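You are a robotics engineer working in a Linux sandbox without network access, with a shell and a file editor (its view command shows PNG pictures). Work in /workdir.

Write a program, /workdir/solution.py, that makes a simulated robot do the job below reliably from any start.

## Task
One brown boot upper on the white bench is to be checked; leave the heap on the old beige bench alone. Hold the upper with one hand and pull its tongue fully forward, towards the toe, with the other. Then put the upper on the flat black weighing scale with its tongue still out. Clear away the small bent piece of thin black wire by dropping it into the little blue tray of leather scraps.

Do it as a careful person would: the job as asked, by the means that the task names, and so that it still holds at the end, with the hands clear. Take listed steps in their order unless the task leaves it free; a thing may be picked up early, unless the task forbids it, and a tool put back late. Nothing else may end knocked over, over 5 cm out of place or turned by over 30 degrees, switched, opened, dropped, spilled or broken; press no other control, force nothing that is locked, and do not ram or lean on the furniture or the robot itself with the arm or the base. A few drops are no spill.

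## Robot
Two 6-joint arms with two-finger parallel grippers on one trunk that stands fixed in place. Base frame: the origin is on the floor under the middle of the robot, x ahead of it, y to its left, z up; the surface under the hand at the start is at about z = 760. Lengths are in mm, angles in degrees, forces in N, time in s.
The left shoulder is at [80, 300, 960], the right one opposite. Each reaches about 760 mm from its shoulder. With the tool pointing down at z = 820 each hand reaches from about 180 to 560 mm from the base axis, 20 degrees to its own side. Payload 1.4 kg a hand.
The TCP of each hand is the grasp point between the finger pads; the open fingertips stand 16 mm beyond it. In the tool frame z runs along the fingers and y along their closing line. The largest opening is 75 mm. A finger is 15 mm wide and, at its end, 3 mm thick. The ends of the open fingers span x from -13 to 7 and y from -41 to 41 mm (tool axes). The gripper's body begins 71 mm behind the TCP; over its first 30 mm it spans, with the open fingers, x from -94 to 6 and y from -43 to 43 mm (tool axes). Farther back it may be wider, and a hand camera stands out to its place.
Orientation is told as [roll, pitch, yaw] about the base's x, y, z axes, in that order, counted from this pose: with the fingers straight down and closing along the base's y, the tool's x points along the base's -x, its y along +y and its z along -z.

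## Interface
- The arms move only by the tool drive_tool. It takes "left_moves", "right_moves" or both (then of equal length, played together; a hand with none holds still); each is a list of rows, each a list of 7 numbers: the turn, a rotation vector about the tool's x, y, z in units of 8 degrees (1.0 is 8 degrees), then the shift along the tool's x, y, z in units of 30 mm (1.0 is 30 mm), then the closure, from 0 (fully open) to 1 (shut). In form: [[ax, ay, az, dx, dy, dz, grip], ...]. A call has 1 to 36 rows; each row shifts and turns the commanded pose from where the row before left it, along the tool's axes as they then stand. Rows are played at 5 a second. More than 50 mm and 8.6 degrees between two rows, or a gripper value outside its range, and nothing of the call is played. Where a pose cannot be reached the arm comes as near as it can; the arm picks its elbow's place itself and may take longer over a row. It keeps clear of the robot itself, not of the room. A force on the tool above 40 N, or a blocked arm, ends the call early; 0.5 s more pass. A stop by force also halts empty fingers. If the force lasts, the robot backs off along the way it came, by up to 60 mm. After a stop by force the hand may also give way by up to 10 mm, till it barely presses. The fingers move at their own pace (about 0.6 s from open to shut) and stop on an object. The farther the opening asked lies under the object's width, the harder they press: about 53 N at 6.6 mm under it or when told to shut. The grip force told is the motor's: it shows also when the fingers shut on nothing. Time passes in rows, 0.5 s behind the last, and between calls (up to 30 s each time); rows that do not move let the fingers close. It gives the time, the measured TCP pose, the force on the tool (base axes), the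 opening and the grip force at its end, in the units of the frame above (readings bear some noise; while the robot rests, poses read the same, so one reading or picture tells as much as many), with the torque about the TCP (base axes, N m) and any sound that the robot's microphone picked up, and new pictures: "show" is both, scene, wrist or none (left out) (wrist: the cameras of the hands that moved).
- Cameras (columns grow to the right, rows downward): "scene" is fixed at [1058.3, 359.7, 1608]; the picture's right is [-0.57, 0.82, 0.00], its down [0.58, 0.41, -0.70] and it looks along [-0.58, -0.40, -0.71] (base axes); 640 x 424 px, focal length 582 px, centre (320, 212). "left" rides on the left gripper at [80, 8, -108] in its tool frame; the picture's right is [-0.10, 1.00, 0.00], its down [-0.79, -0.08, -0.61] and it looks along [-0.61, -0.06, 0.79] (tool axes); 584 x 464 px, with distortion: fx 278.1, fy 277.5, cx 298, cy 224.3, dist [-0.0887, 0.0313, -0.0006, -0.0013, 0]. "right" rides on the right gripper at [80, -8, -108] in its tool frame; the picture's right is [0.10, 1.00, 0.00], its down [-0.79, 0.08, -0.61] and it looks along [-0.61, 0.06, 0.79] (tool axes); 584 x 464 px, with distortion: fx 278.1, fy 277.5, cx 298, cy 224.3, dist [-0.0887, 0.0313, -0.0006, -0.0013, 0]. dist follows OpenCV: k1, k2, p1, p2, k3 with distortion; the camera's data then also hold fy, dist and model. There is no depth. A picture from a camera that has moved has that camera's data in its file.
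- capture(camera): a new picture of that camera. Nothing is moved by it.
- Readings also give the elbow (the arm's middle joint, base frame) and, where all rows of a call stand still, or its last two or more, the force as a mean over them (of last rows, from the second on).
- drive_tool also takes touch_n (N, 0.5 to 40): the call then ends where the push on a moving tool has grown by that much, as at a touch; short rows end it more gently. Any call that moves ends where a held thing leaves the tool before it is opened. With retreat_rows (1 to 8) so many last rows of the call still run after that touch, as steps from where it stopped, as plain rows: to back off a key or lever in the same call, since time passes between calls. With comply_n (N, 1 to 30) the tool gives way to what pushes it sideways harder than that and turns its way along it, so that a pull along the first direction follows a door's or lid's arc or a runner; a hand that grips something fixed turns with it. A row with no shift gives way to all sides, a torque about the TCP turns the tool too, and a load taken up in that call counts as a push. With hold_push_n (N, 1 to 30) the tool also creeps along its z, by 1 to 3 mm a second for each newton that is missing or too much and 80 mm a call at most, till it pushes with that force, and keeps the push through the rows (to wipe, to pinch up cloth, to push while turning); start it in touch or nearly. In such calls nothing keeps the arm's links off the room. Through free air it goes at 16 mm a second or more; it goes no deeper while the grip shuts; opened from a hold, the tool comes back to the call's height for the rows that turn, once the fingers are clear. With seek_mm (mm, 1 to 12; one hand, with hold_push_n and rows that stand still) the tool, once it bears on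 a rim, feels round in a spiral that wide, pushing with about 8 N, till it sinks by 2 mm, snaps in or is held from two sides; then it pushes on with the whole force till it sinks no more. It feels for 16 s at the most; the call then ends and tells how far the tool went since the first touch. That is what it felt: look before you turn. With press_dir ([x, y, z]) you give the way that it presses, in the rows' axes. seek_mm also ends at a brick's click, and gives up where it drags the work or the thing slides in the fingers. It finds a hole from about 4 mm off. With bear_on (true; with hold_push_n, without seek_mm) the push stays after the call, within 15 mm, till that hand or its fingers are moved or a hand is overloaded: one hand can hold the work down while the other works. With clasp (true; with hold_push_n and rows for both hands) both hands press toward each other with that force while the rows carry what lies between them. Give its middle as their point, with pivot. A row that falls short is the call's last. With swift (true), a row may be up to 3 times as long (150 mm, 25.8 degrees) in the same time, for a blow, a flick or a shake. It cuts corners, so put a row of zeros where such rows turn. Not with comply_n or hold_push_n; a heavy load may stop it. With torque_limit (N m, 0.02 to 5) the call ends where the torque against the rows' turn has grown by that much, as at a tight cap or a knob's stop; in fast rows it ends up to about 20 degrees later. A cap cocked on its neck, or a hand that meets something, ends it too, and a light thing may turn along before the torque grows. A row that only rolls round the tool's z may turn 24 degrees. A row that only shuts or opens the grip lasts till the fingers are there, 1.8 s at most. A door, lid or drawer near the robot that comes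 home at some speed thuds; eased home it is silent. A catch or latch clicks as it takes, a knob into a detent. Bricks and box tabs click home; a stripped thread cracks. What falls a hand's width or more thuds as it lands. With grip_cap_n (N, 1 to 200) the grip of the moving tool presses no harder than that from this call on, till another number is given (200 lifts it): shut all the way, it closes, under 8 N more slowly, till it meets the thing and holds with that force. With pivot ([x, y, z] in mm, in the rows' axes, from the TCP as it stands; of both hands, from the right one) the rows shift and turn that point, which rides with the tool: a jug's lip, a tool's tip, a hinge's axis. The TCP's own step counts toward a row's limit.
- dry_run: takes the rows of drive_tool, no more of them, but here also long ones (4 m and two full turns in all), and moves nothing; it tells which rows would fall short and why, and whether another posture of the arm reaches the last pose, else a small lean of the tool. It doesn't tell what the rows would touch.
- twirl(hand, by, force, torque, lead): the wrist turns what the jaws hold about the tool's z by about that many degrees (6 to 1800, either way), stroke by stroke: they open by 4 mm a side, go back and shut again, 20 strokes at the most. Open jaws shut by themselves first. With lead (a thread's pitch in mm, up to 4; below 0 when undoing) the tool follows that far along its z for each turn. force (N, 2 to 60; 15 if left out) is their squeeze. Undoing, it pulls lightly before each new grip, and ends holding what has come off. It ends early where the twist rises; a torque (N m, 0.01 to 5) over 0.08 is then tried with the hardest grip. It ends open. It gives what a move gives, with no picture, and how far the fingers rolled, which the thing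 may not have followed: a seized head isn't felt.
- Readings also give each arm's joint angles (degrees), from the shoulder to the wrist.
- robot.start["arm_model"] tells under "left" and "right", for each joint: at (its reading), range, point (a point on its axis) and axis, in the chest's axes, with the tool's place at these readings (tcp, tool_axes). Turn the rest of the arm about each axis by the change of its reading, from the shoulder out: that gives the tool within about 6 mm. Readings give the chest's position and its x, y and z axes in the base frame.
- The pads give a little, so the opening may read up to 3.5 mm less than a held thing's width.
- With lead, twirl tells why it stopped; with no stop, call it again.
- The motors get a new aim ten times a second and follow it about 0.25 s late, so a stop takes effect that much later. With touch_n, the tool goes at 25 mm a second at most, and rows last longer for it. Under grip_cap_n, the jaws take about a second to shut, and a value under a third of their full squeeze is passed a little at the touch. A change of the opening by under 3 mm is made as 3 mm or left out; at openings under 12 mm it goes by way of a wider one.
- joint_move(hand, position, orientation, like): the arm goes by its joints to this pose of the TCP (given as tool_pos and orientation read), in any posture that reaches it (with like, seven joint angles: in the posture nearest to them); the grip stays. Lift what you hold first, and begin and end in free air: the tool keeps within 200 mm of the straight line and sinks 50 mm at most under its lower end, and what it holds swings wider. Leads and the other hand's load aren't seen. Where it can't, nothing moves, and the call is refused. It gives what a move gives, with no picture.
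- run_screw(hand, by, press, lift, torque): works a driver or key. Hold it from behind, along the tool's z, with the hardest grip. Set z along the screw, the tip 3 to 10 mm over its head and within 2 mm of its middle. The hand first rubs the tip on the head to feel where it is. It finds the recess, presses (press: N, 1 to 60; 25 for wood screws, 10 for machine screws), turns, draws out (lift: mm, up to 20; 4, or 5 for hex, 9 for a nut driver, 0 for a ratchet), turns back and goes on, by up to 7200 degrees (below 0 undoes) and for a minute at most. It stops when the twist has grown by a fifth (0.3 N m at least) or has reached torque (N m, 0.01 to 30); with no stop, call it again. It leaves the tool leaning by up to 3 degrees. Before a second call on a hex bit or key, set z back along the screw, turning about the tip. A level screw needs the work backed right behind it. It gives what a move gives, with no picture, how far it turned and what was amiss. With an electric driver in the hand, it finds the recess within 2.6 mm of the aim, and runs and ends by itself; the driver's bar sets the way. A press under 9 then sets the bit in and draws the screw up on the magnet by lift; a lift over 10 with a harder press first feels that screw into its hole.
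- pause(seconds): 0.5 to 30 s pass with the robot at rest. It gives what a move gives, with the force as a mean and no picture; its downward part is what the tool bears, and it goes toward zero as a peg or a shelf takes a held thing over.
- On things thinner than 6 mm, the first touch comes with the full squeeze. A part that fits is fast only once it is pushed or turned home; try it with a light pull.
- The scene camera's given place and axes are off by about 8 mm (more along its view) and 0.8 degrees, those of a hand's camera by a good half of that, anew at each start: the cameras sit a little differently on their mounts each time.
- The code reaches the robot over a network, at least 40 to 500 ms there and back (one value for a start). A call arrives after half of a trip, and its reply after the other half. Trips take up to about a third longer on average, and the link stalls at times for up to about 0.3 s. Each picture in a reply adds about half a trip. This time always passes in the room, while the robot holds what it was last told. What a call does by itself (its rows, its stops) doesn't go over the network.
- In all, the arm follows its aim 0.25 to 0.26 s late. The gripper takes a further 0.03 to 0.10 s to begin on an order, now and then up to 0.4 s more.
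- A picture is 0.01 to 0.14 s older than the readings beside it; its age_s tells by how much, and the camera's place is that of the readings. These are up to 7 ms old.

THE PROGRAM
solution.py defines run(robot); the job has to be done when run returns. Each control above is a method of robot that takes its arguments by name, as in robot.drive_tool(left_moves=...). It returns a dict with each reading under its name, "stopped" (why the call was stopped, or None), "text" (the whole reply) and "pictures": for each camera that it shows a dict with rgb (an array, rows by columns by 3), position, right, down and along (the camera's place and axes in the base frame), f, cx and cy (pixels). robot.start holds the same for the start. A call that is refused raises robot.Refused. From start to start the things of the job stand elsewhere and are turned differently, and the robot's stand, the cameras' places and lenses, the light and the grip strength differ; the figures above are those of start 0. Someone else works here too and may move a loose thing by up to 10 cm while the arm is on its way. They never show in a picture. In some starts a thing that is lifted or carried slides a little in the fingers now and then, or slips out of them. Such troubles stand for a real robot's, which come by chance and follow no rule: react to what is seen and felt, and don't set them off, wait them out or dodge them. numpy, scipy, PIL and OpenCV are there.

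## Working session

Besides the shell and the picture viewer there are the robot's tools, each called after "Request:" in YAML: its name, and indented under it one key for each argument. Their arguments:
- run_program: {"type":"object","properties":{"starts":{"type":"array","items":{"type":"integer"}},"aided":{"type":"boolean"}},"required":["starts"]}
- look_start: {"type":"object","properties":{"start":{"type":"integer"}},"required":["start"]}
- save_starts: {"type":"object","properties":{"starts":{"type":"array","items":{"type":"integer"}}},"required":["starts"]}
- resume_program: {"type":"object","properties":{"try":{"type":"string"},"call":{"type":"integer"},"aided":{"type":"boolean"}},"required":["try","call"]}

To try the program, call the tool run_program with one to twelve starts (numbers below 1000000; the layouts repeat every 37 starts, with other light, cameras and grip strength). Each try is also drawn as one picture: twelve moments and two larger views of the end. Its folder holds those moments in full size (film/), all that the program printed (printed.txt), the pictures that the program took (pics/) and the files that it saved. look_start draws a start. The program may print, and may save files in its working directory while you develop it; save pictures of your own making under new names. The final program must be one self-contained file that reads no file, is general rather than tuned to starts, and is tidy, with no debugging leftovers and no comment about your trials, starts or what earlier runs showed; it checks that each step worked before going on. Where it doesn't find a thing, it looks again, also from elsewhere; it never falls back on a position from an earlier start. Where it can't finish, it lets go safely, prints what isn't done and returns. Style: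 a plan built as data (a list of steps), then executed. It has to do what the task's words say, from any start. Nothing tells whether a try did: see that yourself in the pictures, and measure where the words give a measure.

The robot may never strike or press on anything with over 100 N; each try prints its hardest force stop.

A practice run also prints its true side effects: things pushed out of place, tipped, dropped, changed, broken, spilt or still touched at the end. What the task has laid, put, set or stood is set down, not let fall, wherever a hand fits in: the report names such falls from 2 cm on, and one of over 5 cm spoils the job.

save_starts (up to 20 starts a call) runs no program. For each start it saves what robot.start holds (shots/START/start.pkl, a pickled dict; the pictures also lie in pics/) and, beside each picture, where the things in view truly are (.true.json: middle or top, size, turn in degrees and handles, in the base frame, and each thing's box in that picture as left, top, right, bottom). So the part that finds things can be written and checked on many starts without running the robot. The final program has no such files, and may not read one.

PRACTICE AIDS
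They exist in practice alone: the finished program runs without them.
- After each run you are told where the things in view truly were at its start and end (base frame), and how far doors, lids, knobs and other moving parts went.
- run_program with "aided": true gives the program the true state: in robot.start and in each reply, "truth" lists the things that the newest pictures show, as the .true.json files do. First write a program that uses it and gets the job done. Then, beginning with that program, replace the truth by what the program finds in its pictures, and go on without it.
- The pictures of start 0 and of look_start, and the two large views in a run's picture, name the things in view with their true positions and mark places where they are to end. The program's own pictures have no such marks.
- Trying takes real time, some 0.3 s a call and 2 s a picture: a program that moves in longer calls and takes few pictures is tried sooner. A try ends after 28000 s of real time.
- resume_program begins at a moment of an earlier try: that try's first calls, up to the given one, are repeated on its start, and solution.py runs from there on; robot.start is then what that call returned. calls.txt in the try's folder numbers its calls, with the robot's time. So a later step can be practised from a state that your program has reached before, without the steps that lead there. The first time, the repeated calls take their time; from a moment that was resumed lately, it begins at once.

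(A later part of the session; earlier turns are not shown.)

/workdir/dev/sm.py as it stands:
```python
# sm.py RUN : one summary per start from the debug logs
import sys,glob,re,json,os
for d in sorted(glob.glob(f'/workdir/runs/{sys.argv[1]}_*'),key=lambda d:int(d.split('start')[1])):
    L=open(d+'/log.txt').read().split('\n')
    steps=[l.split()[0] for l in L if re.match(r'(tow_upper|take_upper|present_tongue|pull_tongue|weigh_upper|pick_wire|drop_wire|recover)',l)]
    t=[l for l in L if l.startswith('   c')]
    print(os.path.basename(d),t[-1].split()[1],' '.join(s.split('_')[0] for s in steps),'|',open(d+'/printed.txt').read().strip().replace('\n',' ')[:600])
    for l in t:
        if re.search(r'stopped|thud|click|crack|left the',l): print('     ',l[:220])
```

```bash
cd /workdir; python3 dev/sm.py 024 | cut -c1-120; sed -n '/^drop_wire/,$p' runs/024_start142/log.txt | cut -c1-130; ls runs/024_start142 | grep -v fit_; ls runs/024_start142/film; sed -n '/^pick_wire/,/^recover/p' runs/024_start116/log.txt | cut -c1-130 | head -24
```

```text
024_start111 t254 take take pull weigh pick drop | All steps are done and checked.
024_start114 t337 tow take take pull weigh pick drop | All steps are done and checked.
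024_start116 t267 take present pull weigh pick recover pick drop | Setback in 'pick up the wire': the wire is not in the
024_start117 t247 take present present pull weigh pick drop | All steps are done and checked.
024_start118 t203 take present pull weigh pick drop | All steps are done and checked.
024_start119 t286 take recover take take pull weigh pick drop | Setback in 'bring the upper within the left hand's reach
024_start122 t247 take recover take present pull weigh pick drop | Setback in 'bring the upper within the left hand's re
024_start124 t281 tow take take pull weigh pick drop | All steps are done and checked.
024_start135 t420 tow tow take take recover take take pull weigh pick drop | Setback in 'bring the upper within the left
024_start142 t294 tow take take pull weigh pick drop | All steps are done and checked.
drop_wire
  f51 tray/scene q0.73 [822 -281 -98 -0] b[0.6 -0.0 0.0]  T[828 -282 777 -98] 
   c148 t270 n8 r[719 -280 873][16 -62 -12] F[2 0 1] w2.6 m13   
   c149 t271 n2 r[718 -284 857][15 -61 -12] F[-5 -0 1] w2.6 m13   
  f52 tray/right q0.71 [830 -285 -93 0] b[-5.2 -3.6 0.0]  T[828 -282 777 -98] 
   c151 t274 n7 r[754 -290 890][23 -80 -22] F[-5 -1 2] w2.6 m14   
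  f53 tray/right q0.78 [835 -284 -95 0] b[-2.4 -0.7 0.5]  T[828 -282 777 -98] 
   c153 t277 n4 r[801 -284 875][5 -81 -6] F[-17 -1 3] w2.6 m3   
  f54 tray/right q0.85 [827 -286 -96 0] b[-2.5 -0.1 1.2]  T[828 -282 777 -98] 
   c155 t279 n2 r[817 -286 872][1 -82 -3] F[-13 -1 3] w2.6 m-1   
  wire in hand True pic 52 T[813 -289 852 -7]
   c157 t281 n3 r[817 -286 872][-1 -82 -2] F[-9 0 2] w34.8 m-1 {'grip_cap_n': 200}  
   c158 t284 n11 r[716 -280 856][-0 -60 2] F[7 1 -3] w34.8 m12   
   c159 t286 n3 r[714 -280 854][-0 -59 2] F[4 1 -1] w0.0 m12 {'grip_cap_n': 200}  
   c160 t289 n12 r[621 -283 977][-0 -53 2] F[5 1 -2] w0.0 m19   
   c161 t293 n16 r[283 -342 1018][-0 -13 -0] F[4 -0 3] w0.0 m14   
   c162 t294 n1 r[279 -340 1013][0 -11 0] F[2 -0 3] w0.0 m14   
  f55 wire/scene q0.60 NO [726 181 90 1] b[0.6 -0.0 0.0]  T[824 -261 777 12] 
  f56 wire/right q0.56 NO [349 -167 83 -0] b[-3.3 -0.4 -0.1]  T[824 -261 777 12] 
calls.txt
film
film.png
fits.pkl
log.txt
pics
printed.txt
solution.py
00_0s.png
01_23s.png
02_45s.png
03_74s.png
04_87s.png
05_117s.png
06_139s.png
07_198s.png
08_206s.png
09_233s.png
10_267s.png
11_298s.png
pick_wire
   c84 t167 n16 r[352 -41 974][0 -8 99] F[0 1 -0] w54.7 m10   
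   c85 t168 n1 r[355 -32 974][0 -9 100] F[-4 -4 -2] w54.7 m10   
   c86 t169 n3 r[356 -31 974][-0 -9 100] F[-0 -1 -0] w49.6 m10 {'grip_cap_n': 200}  
  f35 wire/right q0.97 [399 41 89 -4] b[-0.1 0.9 -0.3]  T[404 31 774 87] 
   c88 t174 n9 r[392 25 867][1 -9 102] F[-8 -9 -2] w49.6 m7   
  f36 wire/right q0.90 [400 37 89 -2] b[2.1 -0.4 -0.2]  T[404 31 774 87] 
   c90 t177 n4 r[398 36 812][-0 -11 102] F[5 5 -0] w49.6 m9   
   c91 t178 n1 r[394 32 806][1 -10 102] F[3 3 -1] w49.6 m10   
  f37 wire/right q0.85 [400 39 90 -5] b[4.5 -1.7 -2.4]  T[404 31 774 87] 
   c93 t182 n2 r[394 39 791][1 -12 102] F[-3 -4 1] w49.6 m10   
   c94 t183 n1 r[392 39 783][2 -12 102] F[-4 -2 1] w49.6 m9   
   c95 t184 n1 r[393 39 784][2 -12 102] F[1 1 -2] w49.6 m9   
   c96 t185 n1 r[394 39 784][2 -12 102] F[-1 -1 -1] w49.6 m9   
   c97 t186 n1 r[393 39 784][2 -12 102] F[-5 -4 -1] w49.6 m9   
   c98 t189 n8 r[398 44 778][1 -13 102] F[-1 -0 4] w49.6 m10 {'hold_push_n': 3}  
shut_on wire right
   c99 t191 n3 r[399 45 778][0 -13 102] F[1 0 4] w3.1 m10 {'grip_cap_n': 200}  
   c100 t193 n7 r[394 41 857][2 -12 102] F[-2 -2 -3] w3.1 m4   
   c101 t194 n2 r[400 47 881][0 -14 102] F[7 7 1] w3.1 m3   
  wire in hand False pic 34 T[390 39 882 105]
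!! Setback the wire is not in the fingers
recover
pick_wire
```

View /workdir/runs/024_start142/film.png

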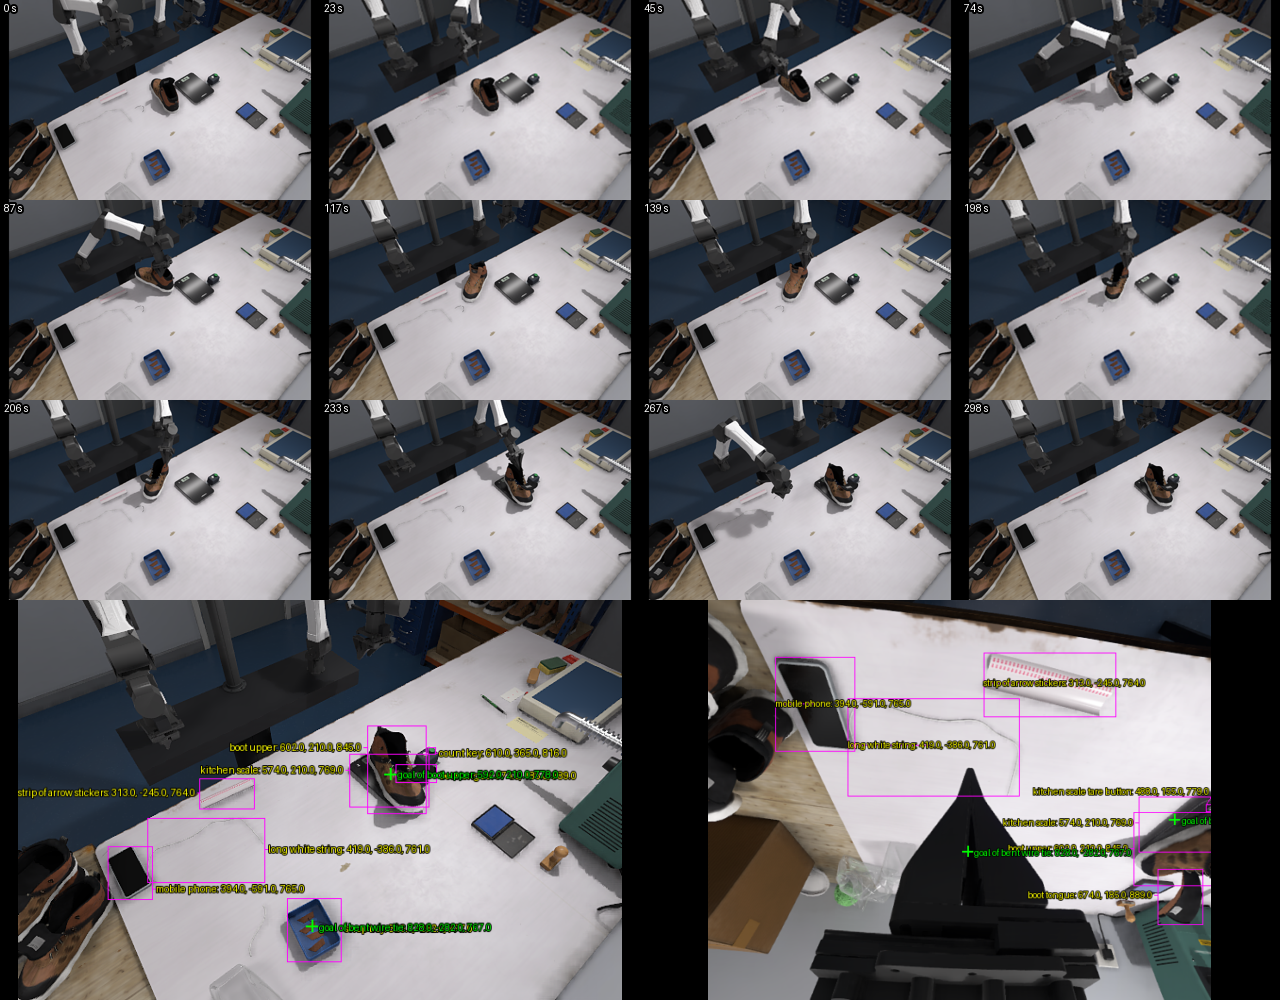

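```bash
cd /workdir; ls; wc -l src/*.py; cat dev/build.sh; cat src/a_geometry.py src/b_shapes.py
```

```text
dev
pics
runs
shots
solution.py
src
start0
viz
  232 src/a_geometry.py
  135 src/b_shapes.py
  348 src/c_vision.py
  223 src/d_planning.py
  123 src/e_moving.py
  168 src/f_world.py
  349 src/g_job.py
 1578 total
#!/bin/bash
# build.sh [debug [experiment.py]]
cd /workdir
python - "$1" "$2" <<'PY'
import glob,sys
parts=[open(f).read().strip('\n') for f in sorted(glob.glob('/workdir/src/[a-y]_*.py'))]
s='\n\n\n'.join(parts)+'\n'
if sys.argv[1]: s+=open('/workdir/dev/z_debug.py').read()
if sys.argv[2]: s+=open('/workdir/dev/'+sys.argv[2]).read()
compile(s,'solution.py','exec'); open('/workdir/solution.py','w').write(s); print(len(s.split('\n')),'lines')
PY
"""Check one boot upper, put it on the scale and clear the bent wire away.

The left hand holds the upper by its side wall while the right hand swings the tongue forward.
Things are found by fitting their known shapes to the pictures, and every grasp is aimed with
the camera of the hand that makes it. The job is the list PLAN at the end of this file.

Lengths are in mm, angles in degrees. A pose is a 4 x 4 matrix, in the base frame if nothing
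else is said. Most geometry functions also take stacks of arguments.
"""
import copy
from collections import namedtuple
from contextlib import contextmanager

import cv2
import numpy as np
from scipy import ndimage
from scipy.interpolate import CubicSpline
from scipy.spatial import cKDTree
from scipy.spatial.transform import Rotation

# ----------------------------------------------------------------------------------------------
# Geometry
# ----------------------------------------------------------------------------------------------

BENCH = 760.0
FINGERS_DOWN = np.diag([-1.0, 1.0, -1.0])
MIRROR = np.diag([1.0, -1.0, 1.0, 1.0])
inv = np.linalg.inv


def norm(v):
    return np.linalg.norm(v, axis=-1)


def unit(v):
    return v / (norm(v)[..., None] + 1e-9)


def ramp(x, low, high):
    return np.clip((x - low) / (high - low), 0, 1)


def wrap(angle):
    return (angle + 180) % 360 - 180


def vector(*parts):
    return np.stack(np.broadcast_arrays(*parts), -1).astype(float)


def spin(turn):
    """The rotation matrix of a rotation vector."""
    turn = np.asarray(turn, float)
    flat = Rotation.from_rotvec(np.radians(turn.reshape(-1, 3))).as_matrix()
    return flat.reshape(turn.shape + (3,))


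def turn_of(rotation):
    return np.degrees(Rotation.from_matrix(rotation).as_rotvec())


def rot(axis, angle):
    return spin(np.multiply.outer(angle, np.eye(3)["xyz".index(axis)]))


def pose(rotation, position):
    result = np.zeros(np.broadcast_shapes(rotation.shape[:-2], np.shape(position)[:-1]) + (4, 4))
    result[..., :3, :3], result[..., :3, 3], result[..., 3, 3] = rotation, position, 1
    return result


def planar(x, y, yaw, z=BENCH):
    return pose(rot("z", yaw), vector(x, y, z))


def yaw_of(frame):
    return np.degrees(np.arctan2(frame[..., 1, 0], frame[..., 0, 0]))


def about(point, rotation, shift=0):
    """The motion that turns about a point and then shifts."""
    return pose(rotation, point - rotation @ point + shift)


def place(frame, points):
    return points @ np.swapaxes(frame[..., :3, :3], -1, -2) + frame[..., None, :3, 3]


def shifted(frame, shift):
    return pose(frame[..., :3, :3], frame[..., :3, 3] + shift)


def raised(frame, height):
    return shifted(frame, vector(0, 0, height))


def backed(tool, distance):
    return shifted(tool, -distance * tool[..., :3, 2])


def biased(tool, bias):
    """A pose shifted by the first three numbers of a bias and turned on the spot by the others."""
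    return pose(spin(bias[3:]) @ tool[..., :3, :3], tool[..., :3, 3] + bias[:3])


def aim(heading, tilt, roll=0):
    """Fingers tilted from straight down towards a heading, then rolled about themselves."""
    return rot("z", heading) @ rot("y", -tilt) @ rot("z", roll) @ FINGERS_DOWN


def gap(a, b):
    """The distance and the angle between two poses."""
    return norm(a[:3, 3] - b[:3, 3]), norm(turn_of(a[:3, :3].T @ b[:3, :3]))


def between(a, b, count):
    """So many equal steps from pose a to pose b."""
    share = np.arange(1, count + 1)[:, None] / count
    step = inv(a) @ b
    return a @ pose(spin(share * turn_of(step[:3, :3])), share * step[:3, 3])


def grid(*axes):
    return [a.ravel() for a in np.meshgrid(*axes, indexing="ij")]


def box(x, y, z):
    return vector(*grid(x, y, z))


# ----------------------------------------------------------------------------------------------
# The arms
# ----------------------------------------------------------------------------------------------

SIDE = {"left": 1, "right": -1}
UPPER_ARM, FOREARM, WRIST_LINK, ELBOW_STRAIGHT = 264.0, 252.2, 74.0, 13.8
STEADY_SPAN = UPPER_ARM + FOREARM - 15  # farther out, the arm sags and wobbles
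WRIST = np.array([-44.0, 0.0, -166.3])  # in the tool frame
JOINT_LOW = np.array([-148, -88, 0, -88, 2, -118])
JOINT_HIGH = np.array([173, 118, 175, 88, 178, 118])
FULL_OPENING = 75.0
PALM = box((-94, 8), (-50, 50), (-101, -73))
CAMERA_BODY = box((68, 110), (-26, 26), (-140, -100))
BEAM_EDGE = np.array([145.0, np.inf, 820.0])  # the front and top of the beam that bears the arms


def finger(width, side):
    """The corners of one finger in the tool frame."""
    tip, root = box((-4, 5), (0, 3), (16,)), box((-90, 7), (0, 24), (-71, -61))
    return (np.r_[tip, root] + [0, width / 2, 0]) * [1, side, 1]


def arm_base(hand):
    return np.array([60.0, 300.0 * SIDE[hand], 960.0])


def wrist_for(hand, tool):
    """For a tool pose: the arm's heading, the wrist's angles, and where the forearm has to end."""
    wrist = tool[..., :3, :3] @ WRIST + tool[..., :3, 3] - arm_base(hand)
    heading = np.degrees(np.arctan2(wrist[..., 1], wrist[..., 0]))
    m = rot("z", -heading) @ tool[..., :3, :3] @ FINGERS_DOWN
    pitch = np.arctan2(m[..., 0, 2], m[..., 2, 2])
    lean = -np.arcsin(np.clip(m[..., 1, 2], -1, 1))
    roll = np.arctan2(m[..., 1, 0], m[..., 1, 1])
    out = norm(wrist[..., :2]) - 20 + WRIST_LINK * np.sin(pitch)
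    return heading, *np.degrees([pitch, lean, roll]), out, wrist[..., 2] + WRIST_LINK * np.cos(pitch)


def joints_for(hand, tool):
    """The joint angles for a tool pose, and how many degrees of margin they leave."""
    heading, pitch, lean, roll, out, up = wrist_for(hand, tool)
    side, span = SIDE[hand], np.hypot(out, up)
    cosine = (span**2 - UPPER_ARM**2 - FOREARM**2) / (2 * UPPER_ARM * FOREARM)
    bend = np.arccos(np.clip(cosine, -1, 1))
    inner = np.arctan2(FOREARM * np.sin(bend), UPPER_ARM + FOREARM * np.cos(bend))
    shoulder, elbow = np.degrees(np.arctan2(out, up) - inner), np.degrees(bend) + ELBOW_STRAIGHT
    flex = pitch - shoulder - elbow + 180
    joints = vector(-side * heading, shoulder, elbow, flex, 90 + side * lean, side * roll)
    margin = np.minimum(joints - JOINT_LOW, JOINT_HIGH - joints).min(-1)
    return joints, np.minimum(margin, (STEADY_SPAN - span) / 4)


def tool_at(hand, joints):
    """The tool pose for joint angles."""
    side = SIDE[hand]
    swing, shoulder, elbow, flex, lean, roll = np.moveaxis(joints, -1, 0)
    heading, pitch = rot("z", -side * swing), rot("y", flex + shoulder + elbow - 180)
    links = (UPPER_ARM * rot("y", shoulder) + FOREARM * rot("y", shoulder + elbow - ELBOW_STRAIGHT)
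             - WRIST_LINK * pitch)[..., 2] + [20, 0, 0]
    wrist = arm_base(hand) + (heading @ links[..., None])[..., 0]
    turn = heading @ pitch @ rot("x", side * (lean - 90)) @ rot("z", side * roll) @ FINGERS_DOWN
    return pose(turn, wrist - turn @ WRIST)


def comfortable(hand, tool, slack=40):
    """A pose, moved in or out till the arm is neither stretched nor has the camera at its base."""
    heading, *_, out, up = wrist_for(hand, tool)
    too_far = np.maximum(out - np.sqrt(np.maximum((STEADY_SPAN - slack)**2 - up**2, 0)), 0)
    camera = (place(tool, CAMERA_BODY).mean(-2) - arm_base(hand)) * [1, 1, 0]
    too_near = np.maximum(105 - norm(camera), 0)
    return shifted(tool, unit(camera) * too_near[..., None]
                   - rot("z", heading)[..., 0] * too_far[..., None])


def ease(hand, *tools):
    """The least margin, of joints and from the beam, over some tool poses: below 0 is too little."""
    def margin(tool):
        over_beam = norm(np.maximum(place(tool, CAMERA_BODY).mean(-2) - BEAM_EDGE, 0))
        return np.minimum(joints_for(hand, tool)[1], (over_beam - 50) / 1.5)

    return np.min([margin(tool) for tool in tools], axis=0)


def read_tool(readings, hand):
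    turn = Rotation.from_euler("xyz", readings[hand + "_orientation"], degrees=True).as_matrix()
    return pose(turn @ FINGERS_DOWN, readings[hand + "_tool_pos"])


def arm_hulls(readings, hand, with_links):
    """Convex clouds of points that together enclose a hand and, if asked for, its arm."""
    tool, width = read_tool(readings, hand), readings[hand + "_width"]
    hulls = [place(tool, part) for part in (finger(width, 1), finger(width, -1), PALM)]
    if with_links:
        ball = unit(box((-1, 0, 1), (-1, 0, 1), (-1, 0, 1)))
        wrist, elbow = place(tool, WRIST[None]), readings[hand + "_elbow"]
        hulls += [np.r_[arm_base(hand) + 70 * ball, elbow + 60 * ball],
                  np.r_[elbow + 60 * ball, wrist + 85 * ball],
                  np.r_[wrist + 60 * ball, hulls[-1]],
                  np.r_[wrist + 15 * ball, place(tool, CAMERA_BODY)]]
    return hulls


# ----------------------------------------------------------------------------------------------
# The shapes of the things, each in its own frame with the origin on the surface it stands on
# ----------------------------------------------------------------------------------------------

LIGHT, DARK, BROWN, BLUE, GLOSSY, MIXED = range(6)
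Mesh = namedtuple("Mesh", "quads colours")

# The upper, toe towards +x: six rings of 24 points from the welt up to the opening.
BOOT_RINGS = """
    137,7,31 130,30,30 110,48,25 81,52,21 49,52,18 17,50,18 -16,46,19 -49,42,18
    -77,43,18 -102,42,20 -122,35,19 -137,20,18 -142,0,19 -136,-21,19 -121,-36,21 -101,-43,20
    -77,-46,17 -50,-45,14 -18,-45,14 15,-49,14 47,-52,15 80,-48,18 109,-38,21 128,-16,27
    120,5,40 119,26,40 101,45,35 73,51,31 44,51,30 14,50,34 -17,46,40 -48,43,42
    -75,44,40 -100,44,38 -122,35,36 -134,19,36 -139,0,37 -135,-19,36 -121,-34,37 -100,-43,38
    -76,-47,40 -49,-46,40 -19,-46,36 11,-49,31 41,-52,28 70,-50,29 97,-37,34 118,-15,39
    112,4,48 106,23,47 87,38,44 64,45,42 37,44,45 10,47,53 -17,45,61 -44,43,65
    -71,42,61 -97,39,55 -120,32,53 -132,18,53 -137,1,54 -133,-17,54 -120,-31,53 -99,-41,56
    -73,-45,61 -46,-44,64 -19,-45,60 8,-46,51 34,-48,45 60,-47,43 82,-33,45 101,-14,47
    91,2,50 86,17,48 72,29,48 52,38,52 30,38,58 6,39,67 -18,40,80 -42,42,88
    -69,38,84 -96,35,76 -118,29,71 -129,16,70 -138,1,74 -131,-14,73 -119,-28,74 -97,-36,77
    -71,-40,84 -44,-42,88 -19,-40,80 4,-41,67 27,-40,58 49,-41,55 68,-28,51 83,-12,49
    73,0,52 69,13,53 57,22,54 40,29,60 21,35,71 1,35,83 -18,37,101 -41,37,113
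    -68,35,109 -95,32,98 -115,25,90 -127,14,90 -134,0,93 -129,-13,95 -118,-26,95 -97,-33,99
    -70,-35,108 -43,-39,112 -20,-36,101 0,-35,84 20,-36,72 39,-33,64 56,-24,57 67,-11,53
    55,-1,60 52,10,60 42,19,64 28,25,71 11,27,82 -6,29,99 -21,30,124 -41,32,138
    -67,32,133 -92,30,115 -110,22,107 -123,12,109 -128,-1,111 -126,-14,111 -114,-23,109 -96,-29,116
    -70,-31,130 -43,-33,134 -21,-32,121 -4,-29,98 13,-27,84 30,-25,73 44,-20,64 52,-12,61
"""
# Its black panels, as outlines in the cells of its mesh (round, up).
BOOT_PANELS = (
    "0,0 0,9 14,9 21,1 27,0",
    "143,0 143,9 129,8 122,2 101,1 101,0",
    "32,0 42,0 45,6 51,8 59,10 65,16 68,16 71,20 70,22 55,23 55,27 89,27 85,23 74,22 73,19 83,11"
    " 89,9 95,9 99,6 101,0",
    "45,6 36,15 32,21 32,24 28,27 33,27 33,23 35,21 35,19 42,13 51,8",
    "95,9 101,12 108,18 112,27 115,27 107,14 99,6",
)
# Its tongue when upright: six rows of five points from the root to the tip.
TONGUE_ROWS = """
    47,-19,59 49,-11,60 50,-2,60 49,8,59 46,19,56
    20,-27,68 26,-15,73 28,-1,74 27,13,72 21,27,67
    -6,-36,89 7,-19,92 12,-1,93 9,17,92 -3,34,89
    -22,-44,115 -4,-22,115 2,0,115 -4,21,116 -19,39,116
    -29,-49,144 -10,-23,144 -4,1,143 -10,24,145 -28,45,145
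    -24,-41,166 -12,-19,171 -8,1,169 -11,22,172 -23,42,167
"""
TONGUE_ROOT = np.array([40.6, 0.0, 62.0])
TONGUE_TRAVEL = 75.0
SCALE_HEIGHT, TRAY_HEIGHT = 18.0, 35.0
# The corners of the wire, and the directions in which it can face the bench.
WIRE_CORNERS = "-29,-20,-5 -26,0,-9 -7,5,6 15,9,14 22,2,-9 24,-16,-5"
WIRE_RESTS = ((0, 0, -1), (-0.04, 0.95, -0.3), (0.05, -0.6, 0.8))


def table(text):
    return np.array([point.split(",") for point in text.split()], float)


def hinge(angle):
    """The tongue's pose in the boot's frame."""
    return about(TONGUE_ROOT, rot("y", angle))


def smooth(points, count, axis, closed=False):
    """So many equal steps of a spline through a net of points."""
    if closed:
        points = np.concatenate([points, points.take([0], axis)], axis)
    knots = np.linspace(0, count, points.shape[axis])
    spline = CubicSpline(knots, points, axis, "periodic" if closed else "natural")
    return spline(np.arange(count + 1))


def skin(net, colours):
    """The mesh over a net of points."""
    quads = np.stack([net[:-1, :-1], net[:-1, 1:], net[1:, 1:], net[1:, :-1]], 2)
    return Mesh(quads.reshape(-1, 4, 3), np.broadcast_to(colours, quads.shape[:2]).ravel())


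def merged(meshes):
    return Mesh(*map(np.concatenate, zip(*meshes)))


def outline(length, width, radius, height):
    """A closed, rounded rectangle."""
    corners = []
    for k, (sx, sy) in enumerate(((1, 1), (-1, 1), (-1, -1), (1, -1))):
        centre = [sx * (length / 2 - radius), sy * (width / 2 - radius), height]
        corners.append(centre + radius * rot("z", 90 * k + np.arange(0, 91, 30))[..., 0])
    sides = [np.linspace(a[-1], b[0], 7)[1:-1] for a, b in zip(corners, np.roll(corners, -1, 0))]
    return np.concatenate([*(part for pair in zip(corners, sides) for part in pair), corners[0][:1]])


def boot_meshes():
    net = smooth(smooth(table(BOOT_RINGS).reshape(6, 24, 3), 28, 0), 144, 1, closed=True)
    inside = [net[-1] * [1, k, 1] - [0, 0, depth] for k, depth in ((0.85, 0), (0.7, 12), (0, 25))]
    colours = np.full((31, 144), BROWN, np.uint8)
    colours[28:] = DARK
    for panel in BOOT_PANELS:
        cv2.fillPoly(colours, [table(panel).astype(np.int32)], DARK)
    body = skin(np.concatenate([net, inside]), colours)

    net = smooth(smooth(table(TONGUE_ROWS).reshape(6, 5, 3), 24, 0), 18, 1)
    padding = np.zeros_like(net)
    padding[1:-1, 1:-1] = 3.5 * unit(np.cross(*np.gradient(net, axis=(1, 0))))[1:-1, 1:-1]
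    front, back = np.full((24, 18), BROWN), np.full((24, 18), DARK)
    front[16:, 5:12], back[:4] = DARK, MIXED
    return body, merged([skin(net + padding, front), skin((net - padding)[:, ::-1], back)])


def scale_mesh():
    top = [outline(220 * k, 170 * k, 16 * k, SCALE_HEIGHT) for k in np.linspace(1, 0, 8)]
    foot = [outline(220, 180, 16, 1), outline(220, 170, 16, 13)]  # with the shadow of its rim
    return skin(np.array(foot + top), GLOSSY)


def tray_mesh():
    rings = ((88, 118, 10, 0), (89, 119, 10, 18), (90, 120, 11, 35), (85, 115, 9, 35),
             (84, 114, 8, 18), (84, 114, 8, 3), (70, 104, 6, 3), (35, 52, 3, 3), (0, 0, 0, 3))
    colours = np.array([BLUE] * 6 + [MIXED] * 2)[:, None]
    return skin(np.array([outline(*ring) for ring in rings]), colours)


def halo(length, width, height):
    """The band of bare bench that is seen round a thing."""
    return skin(np.array([outline(length + k, width + k, 20, height) for k in (70, 45, 20)]), LIGHT)


def wire_points(rest):
    """Points along the wire, lying in one of its ways, with its middle over the origin."""
    corners = table(WIRE_CORNERS)
    corners = Rotation.align_vectors([(0, 0, -1)], [rest])[0].apply(corners)
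    corners[:, 2] += 1.5 - corners[:, 2].min()
    return np.concatenate([np.linspace(a, b, 9)[1:] for a, b in zip(corners, corners[1:])])
```

```bash
cd /workdir; cat src/c_vision.py
```

```text
# ----------------------------------------------------------------------------------------------
# Seeing
#
# A guess about a thing is ten numbers: its x, y and yaw, the angle of its tongue if it has one,
# and the bias of the hand that looks at it (a shift, then a turn about the TCP).
# ----------------------------------------------------------------------------------------------

WORK_AREA = np.array([[280, -420], [950, 420]])
# What a pixel's being light, dark, brown, blue or dim says for each colour of a mesh.
EVIDENCE = np.array([[0, -0.5, -0.5, -1, -0.5],
                     [-1, 0.6, 0, -1, 0],
                     [-1, 0, 1, -1, 0],
                     [-1, -0.5, 0, 1, 0],
                     [-0.3, -0.3, -1, -1, 1],
                     [-0.2, 0, 1.5, 0.3, 0]], np.float32)
# The ways in which a hand's camera may sit off its given place, and what it sees of a finger.
MOUNT_ERRORS = box(np.arange(-11, 12), np.arange(-11, 12), np.arange(-14, 15, 2))
FINGER_OUTLINE = "-29,0,-19 -17.4,0,1 3,0,17 5,3,17 6,5.4,1 6,9.6,-19"
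Sight = namedtuple("Sight", "thing guess quality")


def in_work_area(points):
    return ((points[..., :2] > WORK_AREA[0]) & (points[..., :2] < WORK_AREA[1])).all(-1)


def sample(image, pixels):
    """Interpolated values of an image at a 2-d array of pixels; zero outside it."""
    return cv2.remap(image, np.clip(pixels, -9, 9999).astype(np.float32), None, cv2.INTER_LINEAR)


class View:
    """One picture, sorted into colours, with the robot's own parts masked."""

    def __init__(self, picture, camera, readings, white=None, mount_error=(0, 0, 0)):
        self.name = camera
        self.given = pose(np.c_[picture["right"], picture["down"], picture["along"]],
                          picture["position"])
        self.frame = self.given @ pose(np.eye(3), mount_error)
        self.focal = np.array([picture["f"], picture.get("fy", picture["f"])], np.float32)
        self.centre = np.array([picture["cx"], picture["cy"]], np.float32)
        self.lens = np.array(picture.get("dist", np.zeros(5)), np.float32)
        self.tool = read_tool(readings, camera) if camera in SIDE else self.frame
        self.width, self.pivot = readings.get(camera + "_width"), self.tool[:3, 3]
        self.size = picture["rgb"].shape[:2]
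        self.blurred = {}
        robot = np.any([self.silhouette(hull, 4 if hand == camera else 12) for hand in SIDE
                        for hull in arm_hulls(readings, hand, with_links=hand != camera)], axis=0)
        self.white = self.bench_colour(picture["rgb"], robot) if white is None else white
        self.rgb = cv2.GaussianBlur(picture["rgb"].astype(np.float32), (0, 0), 0.6) / self.white
        red, blue = self.rgb[..., 0], self.rgb[..., 2]
        warmth = (red - blue) / (red + blue + 0.06)
        brown, blue = ramp(warmth, 0.07, 0.2), ramp(-warmth, 0.15, 0.27)
        grey, level = 1 - brown - blue, self.rgb.mean(2)
        dark, dim = grey * ramp(level, 0.46, 0.3), grey * ramp(level, 0.92, 0.35)
        self.free = (~robot | (grey < 0.1)).astype(np.float32)
        self.colours = np.dstack([grey - dark, dark, brown, blue, dim]) * self.free[..., None]

    def silhouette(self, cloud, slack):
        """The mask of a convex cloud of points, grown by some slack."""
        cloud = (cloud[:, None] + slack * np.r_[np.eye(3), -np.eye(3)]).reshape(-1, 3)
        points, mask = place(inv(self.frame), cloud), np.zeros(self.size, np.uint8)
        if points[:, 2].max() > 20:
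            cv2.fillConvexPoly(mask, cv2.convexHull(self.pixels(points).astype(np.int32)), 1)
        return mask > 0

    def without(self, cloud):
        """The same view with something else masked too."""
        view, kept = copy.copy(self), ~self.silhouette(cloud, 8)
        view.free, view.colours, view.blurred = self.free * kept, self.colours * kept[..., None], {}
        return view

    def bench_colour(self, rgb, robot):
        """The colour of the lit bench, in a picture that shows much of it."""
        rows, columns = grid(*(np.arange(0, n, 6) for n in self.size))
        bench = in_work_area(self.on_level(vector(columns, rows), BENCH)) & ~robot[rows, columns]
        values = rgb[rows, columns][bench if bench.sum() > 50 else slice(None)].astype(np.float32)
        values = values[np.argsort(values.sum(1))]
        return np.median(values[int(0.7 * len(values)):int(0.95 * len(values))], 0) + 1

    def camera(self, bias):
        return about(self.pivot, spin(bias[..., 3:]), bias[..., :3]) @ self.frame

    def pixels(self, points):
        """Where points of the camera's frame show."""
        flat = points[..., :2] / np.maximum(points[..., 2:], 10)
        r2 = np.minimum(flat[..., :1]**2 + flat[..., 1:]**2, 3)
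        return flat * (1 + r2 * (self.lens[0] + r2 * self.lens[1])) * self.focal + self.centre

    def rays(self, pixels):
        """The points at depth 1 of the camera's frame that show at these pixels."""
        flat = (pixels - self.centre) / self.focal
        for _ in range(6):
            flat = flat + (pixels - self.pixels(np.c_[flat, np.ones(len(flat))] * 100)) / self.focal
        return np.c_[flat, np.ones(len(flat))]

    def on_level(self, pixels, height):
        rays, eye = self.rays(pixels) @ self.frame[:3, :3].T, self.frame[:3, 3]
        return eye + rays * (height - eye[2]) / np.minimum(rays[:, 2:], -1e-3)

    def finger_votes(self):
        """For each of MOUNT_ERRORS, how well the open fingers' outline then fits the picture."""
        corners = table(FINGER_OUTLINE) + [0, self.width / 2, 0]
        line = np.concatenate([np.linspace(a, b, 6)[:-1] for a, b in zip(corners, corners[1:])])
        points = place(inv(self.given) @ self.tool, np.array([line, line[::-1] * [1, -1, 1]]))
        out = (unit(np.gradient(self.pixels(points), axis=1))[..., ::-1] * [2, -2]).reshape(-1, 2)
        pixels, level = self.pixels(points.reshape(-1, 3) - MOUNT_ERRORS[:, None]), self.rgb.mean(2)
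        step = sample(level, pixels + out) - sample(level, pixels - out)
        return np.sqrt(np.minimum(np.maximum(step, -0.3 * step), 0.4)).mean(1)

    def shows_held_wire(self):
        """Whether something thin and dark sticks out from between the shut fingertips."""
        level = self.rgb.max(2)
        thin = level < 0.6 * cv2.morphologyEx(level, cv2.MORPH_CLOSE, np.ones((13, 13)))
        pieces = ndimage.label(thin & (self.free > 0), np.ones((3, 3)))[0]
        tips = self.silhouette(place(self.tool, box((-4, 5), (-3, 3), (-5, 16))), 9)
        return np.isin(pieces, pieces[tips & (pieces > 0)]).sum() > 45

    def clutter(self):
        """The places of the work area where something other than bare bench shows."""
        rows, columns = np.nonzero((self.free > 0) & ((self.colours[..., LIGHT] < 0.2)
                                   | (self.rgb[..., 0] - self.rgb[..., 1] > 0.1)))
        spots = self.on_level(vector(columns, rows), BENCH)[:, :2]
        return np.unique(spots[in_work_area(spots)].round(-1), axis=0)

    def map(self, name, blur):
        """The evidence for a mesh colour, or for thin dark lines, blurred by so many pixels."""
        blur = 2**np.round(np.log2(max(blur, 0.5)))
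        if (name, blur) not in self.blurred:
            image = self.lines() if name == "lines" else self.colours @ EVIDENCE[name]
            self.blurred[name, blur] = cv2.GaussianBlur(image, (0, 0), blur)
        return self.blurred[name, blur]

    def lines(self):
        """How much darker each pixel is than the bare bench on both sides, a wire's width away."""
        if "lines" not in self.blurred:
            size = 3 + 2 * round(2.2 * self.focal[0] / max(1.2 * (self.frame[2, 3] - BENCH), 150))
            ground = cv2.morphologyEx(self.rgb, cv2.MORPH_CLOSE, np.ones((size, size)))
            level = ground.mean(2) + 0.01
            darker = (1 - (self.rgb + 0.01) / (ground + 0.01)).min(2)
            darker -= cv2.morphologyEx(darker, cv2.MORPH_OPEN, np.ones((size - 1, size - 1)))
            bare = (level > 0.3) & (np.ptp(ground, axis=2) < 0.2 * level) & (self.free > 0)
            bare = cv2.morphologyEx(bare.astype(np.uint8), cv2.MORPH_OPEN, np.ones((15, 15)))
            thin = np.maximum(darker - 0.03, 0) * cv2.erode(bare, np.ones((3, 3)))
            self.blurred["lines"] = thin / (0.5 + 14 * cv2.GaussianBlur(thin, (0, 0), 1.5 * size))
        return self.blurred["lines"]


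class Solid:
    """A thing that is known by its coloured surface."""

    size, leaders, rounds = 200, 6, 7

    def __init__(self, meshes, colour, height, period, around=None):
        self.meshes, self.colour, self.height, self.period = meshes, colour, height, period
        self.patches = []
        for part, mesh in [*enumerate(meshes), *([(0, around)] if around else [])]:
            stride = 1 + 4 * (len(mesh.quads) > 500) + 6 * (len(mesh.quads) > 2000)
            quads, colours = mesh.quads[::stride], mesh.colours[::stride]
            areas = stride * np.cross(quads[:, 2] - quads[:, 0], quads[:, 3] - quads[:, 1]) / 2
            self.patches += [(part, c, quads[colours == c].mean(1), areas[colours == c])
                             for c in np.unique(colours)]

    def parts(self, view, guess, level):
        """The poses of its parts in the camera's frame."""
        x, y, yaw, angle = np.moveaxis(guess[..., :4], -1, 0)
        body = inv(view.camera(guess[..., 4:])) @ planar(x, y, yaw, level)
        return [body] + [body @ hinge(angle) for _ in self.meshes[1:]]

    def hints(self, view):
        return view.colours[..., self.colour] > 0.7

    def score(self, view, guesses, level, blur):
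        """The evidence inside its silhouette, in square pixels, for each guess."""
        total, parts = 0, self.parts(view, guesses, level)
        for part, colour, centres, areas in self.patches:
            eye = inv(parts[part])[:, :3, 3]
            facing = np.maximum(eye @ areas.T - (centres * areas).sum(1), 0).astype(np.float32)
            points = place(parts[part].astype(np.float32), centres.astype(np.float32))
            weight = facing * (points[..., 2] > 30) / np.einsum("ijk,ijk->ij", points, points)**1.5
            total = total + (weight * sample(view.map(colour, blur), view.pixels(points))).sum(1)
        return total * view.focal[0]**2

    def edges(self, view, parts):
        """The visible colour borders: pixels, normals, colours inside and outside, 3-d points."""
        quads = np.concatenate([place(p, mesh.quads) for p, mesh in zip(parts, self.meshes)])
        centres = quads.mean(1)
        normals = np.cross(quads[:, 2] - quads[:, 0], quads[:, 3] - quads[:, 1])
        drawn = ((normals * centres).sum(1) < 0) & (norm(quads[..., :2]) < 2 * quads[..., 2]).all(1)
        order = np.flatnonzero(drawn)[np.argsort(-norm(centres[drawn]))]
        faces = np.full((2 * view.size[0], 2 * view.size[1]), -1, np.int32)
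        for index, corners in zip(order.tolist(), (32 * view.pixels(quads[order]) + 8).astype("i")):
            cv2.fillConvexPoly(faces, corners, index, 8, 4)
        colour = np.append(merged(self.meshes).colours, -1).astype(np.int8)
        depth = np.append(centres[:, 2], np.inf)

        found = [np.zeros((0, 7))]
        for inner in set(colour.tolist()) & {DARK, BROWN, BLUE, GLOSSY}:
            region = (colour[faces] == inner).astype(np.uint8)
            for line in cv2.findContours(region, cv2.RETR_LIST, cv2.CHAIN_APPROX_NONE)[0]:
                if len(line) < 20:
                    continue
                line = ndimage.gaussian_filter1d(line[:, 0].astype(float), 4, 0, mode="wrap")
                out = unit(np.roll(line, -4, 0) - np.roll(line, 4, 0))[::6, ::-1] * [-1, 1]
                across = line[::6] + np.multiply.outer([-5, -3, 3, 5], out)
                face = ndimage.map_coordinates(faces, across.T[::-1], order=0, cval=-1).T
                outer = colour[face[2]]
                clean = (colour[face] == vector(inner, inner, outer, outer).T).all(0) & (outer < inner)
                front = np.where(depth[face[1]] <= depth[face[2]], face[1], face[2])
                found.append(np.c_[line[::6] / 2 - 0.25, out, 0 * outer + inner, outer, front][clean])
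        found = np.concatenate(found)
        found = found[::len(found) // 700 + 1]
        inner, outer, face = found[:, 4:].astype(int).T
        points = view.rays(found[:, :2]) * depth[face, None]
        return found[:, :2], found[:, 2:4], inner, outer, points, face >= len(self.meshes[0].quads)

    @staticmethod
    def match(view, pixels, normals, inner, outer, reach):
        """For each border: how far along its normal it lies in the picture, and how clearly."""
        steps, each = np.arange(-reach - 3, reach + 4), np.arange(len(pixels))
        track = pixels[:, None] + steps[:, None] * normals[:, None]
        colours, free = sample(view.colours, track), sample(view.free, track) > 0.99
        inside = colours[each, :, inner] * free
        outside = np.where(outer[:, None] < 0, 1 - inside, colours[each, :, outer]) * free
        window = np.array([0.25, 0.35, 0.4, 0, 0, 0, 0])
        clear = (ndimage.correlate1d(inside, window) * ndimage.correlate1d(outside, window[::-1]))
        best = 3 + np.argmax((clear * (1 - 0.35 * abs(steps) / reach))[:, 3:-3], 1)
        near = each[:, None], best[:, None] + np.arange(-2, 3)
        share = (inside[near] / (inside[near] + outside[near] + 1e-3)).sum(1)
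        offset = steps[best] + np.clip(share - 2.5, -1.5, 1.5)
        return offset, clear[each, best], free[:, reach:reach + 7].all(1)

    def refine(self, view, guess, level, prior, doubt):
        """Pull its borders onto the picture's. The quality is the share that comes to match."""
        for reach in (18, 10, 5, 3):
            parts = self.parts(view, guess, level)
            pixels, normals, inner, outer, points, hinged = self.edges(view, parts)
            if len(pixels) < 20:
                return Sight(self, guess, 0.0)
            offset, clear, free = self.match(view, pixels, normals, inner, outer, reach)
            trust = clear * (clear > 0.25) * free
            probes = self.parts(view, guess + 0.05 * np.eye(10), level)
            moved = np.where(hinged[:, None], place(probes[-1] @ inv(parts[-1]), points),
                             place(probes[0] @ inv(parts[0]), points))
            slope = ((view.pixels(moved) - view.pixels(points)) * normals).sum(2).T / 0.05
            step = np.zeros(10)
            for tolerance in np.geomspace(0.7 * reach, max(1, reach / 5), 6):
                miss = slope @ step - offset
                weight = trust / (1 + (miss / tolerance)**2)**2 / max(2, tolerance)**2 / 2
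                step -= np.linalg.solve(slope.T @ (slope * weight[:, None]) + np.diag(doubt**-2.0),
                                        slope.T @ (weight * miss) + (guess + step - prior) / doubt**2)
            guess = guess + step
        matched = (abs(slope @ step - offset) < 2) & (trust > 0)
        return Sight(self, guess, matched.sum() / (free.sum() + 20))


class Wire:
    """The bent wire, lying in one of its ways: known as a thin dark line."""

    size, leaders, rounds, height, period = 60, 18, 10, 10.0, 360

    def __init__(self, rest):
        self.points = wire_points(rest)

    @staticmethod
    def hints(view):
        return (view.lines() > 0.08) & (view.map(LIGHT, 8) > -0.2)

    def track(self, view, guesses, level):
        x, y, yaw = guesses[:, :3].T
        frames = inv(view.camera(guesses[:, 4:])) @ planar(x, y, yaw, level)
        return view.pixels(place(frames, self.points))

    def score(self, view, guesses, level, blur):
        """How dark its five stretches are, the palest counting most."""
        dark = np.sqrt(sample(view.map("lines", blur), self.track(view, guesses, level)))
        return dark.mean(1) + dark.reshape(-1, 5, 8).mean(2).min(1)

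    def refine(self, view, guess, level, prior, doubt):
        """The quality is the share of it that is dark, times the share of the dark that it covers."""
        track = self.track(view, guess[None], level)
        dark = sample(view.map("lines", 0), track)[0]
        line = cv2.polylines(np.zeros(view.size, np.uint8), track.round().astype("i"), False, 1)
        distance = cv2.distanceTransform(1 - line, cv2.DIST_L2, 3)
        energy = view.map("lines", 0)**2
        covered = energy[distance < 2.5].sum() / (energy[distance < 4 + line.sum() / 7].sum() + 1e-3)
        return Sight(self, guess, ramp(dark, 0.02, max(0.12, 0.6 * np.median(dark))).mean() * covered)


SHAPES = {
    "boot": [Solid(boot_meshes(), BROWN, 75.0, 360)],
    "scale": [Solid([scale_mesh()], GLOSSY, SCALE_HEIGHT, 180, halo(220, 180, SCALE_HEIGHT))],
    "tray": [Solid([tray_mesh()], BLUE, 20.0, 180, halo(90, 120, TRAY_HEIGHT))],
    "wire": [Wire(rest) for rest in WIRE_RESTS],
}


def best_fit(view, thing, starts, level, prior, doubt, chance):
    """Climb from the most promising of many first guesses and return the best sight."""
    distance = np.hypot(np.median(norm(starts[:, :2] - view.frame[:2, 3])), view.frame[2, 3] - level)
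    grain = thing.size / 200 * view.focal[0] / distance

    def rate(guesses, blur):
        score = thing.score(view, guesses, level, blur * grain)
        return score - 0.004 * abs(score).max() * (((guesses - prior) / doubt)**2).sum(1)

    def shortlist(guesses, blur, count):
        guesses, chosen = guesses[np.argsort(-rate(guesses, blur))], []
        while len(guesses) and len(chosen) < count:
            chosen.append(guesses[0])
            apart = guesses - guesses[0]
            turned = abs((apart[:, 2] + 35) % thing.period - 35) > 35
            guesses = guesses[(norm(apart[:, :2]) > 35) | turned]
        return np.array(chosen)

    leaders = shortlist(starts, 10, thing.leaders)
    steps = np.minimum(doubt, [thing.size / 10, thing.size / 10, 12, 12, 8, 8, 8, 2.5, 2.5, 2.5])
    spread = np.tile(np.diag(steps), (len(leaders), 1, 1))
    for blur in np.geomspace(8, 2, thing.rounds):
        tries = leaders[:, None] + chance.standard_normal((len(leaders), 120, len(spread[0]))) @ spread
        scores = rate(tries.reshape(-1, 10), blur).reshape(len(leaders), -1)
        elite = np.take_along_axis(tries, np.argsort(-scores)[:, :16, None], 1)
        change = np.concatenate([0.21 * (elite - leaders[:, None]), 0.5 * spread], 1)
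        leaders, spread = elite.mean(1), np.linalg.qr(change, mode="r")
    finalists = shortlist(leaders, 2, thing.leaders // 2)
    return max((thing.refine(view, guess, level, prior, doubt) for guess in finalists),
               key=lambda sight: sight.quality)


def search(view, name, level, prior, doubt, anywhere, chance):
    """The likely sights of a thing, near the prior guess or anywhere in the work area."""
    sights = [Sight(None, prior, 0.0)]
    for thing in SHAPES[name]:
        count = 500 * thing.leaders
        starts = prior + doubt * chance.standard_normal((count, 10)) * chance.random((count, 1))
        if anywhere:
            spots = view.on_level(np.argwhere(thing.hints(view))[:, ::-1], level + thing.height)
            spots = np.unique(spots[in_work_area(spots), :2].round(-1), axis=0)
            if not len(spots):
                continue
            starts = np.tile(prior, (2 * count, 1))
            starts[:, :2] = chance.choice(spots, 2 * count) + chance.normal(0, 8, (2 * count, 2))
            starts[:, 2] = chance.uniform(-180, 180, 2 * count)
        else:
            sights.append(thing.refine(view, prior, level, prior, doubt))
        sights.append(best_fit(view, thing, starts, level, prior, doubt, chance))
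    return sights
```

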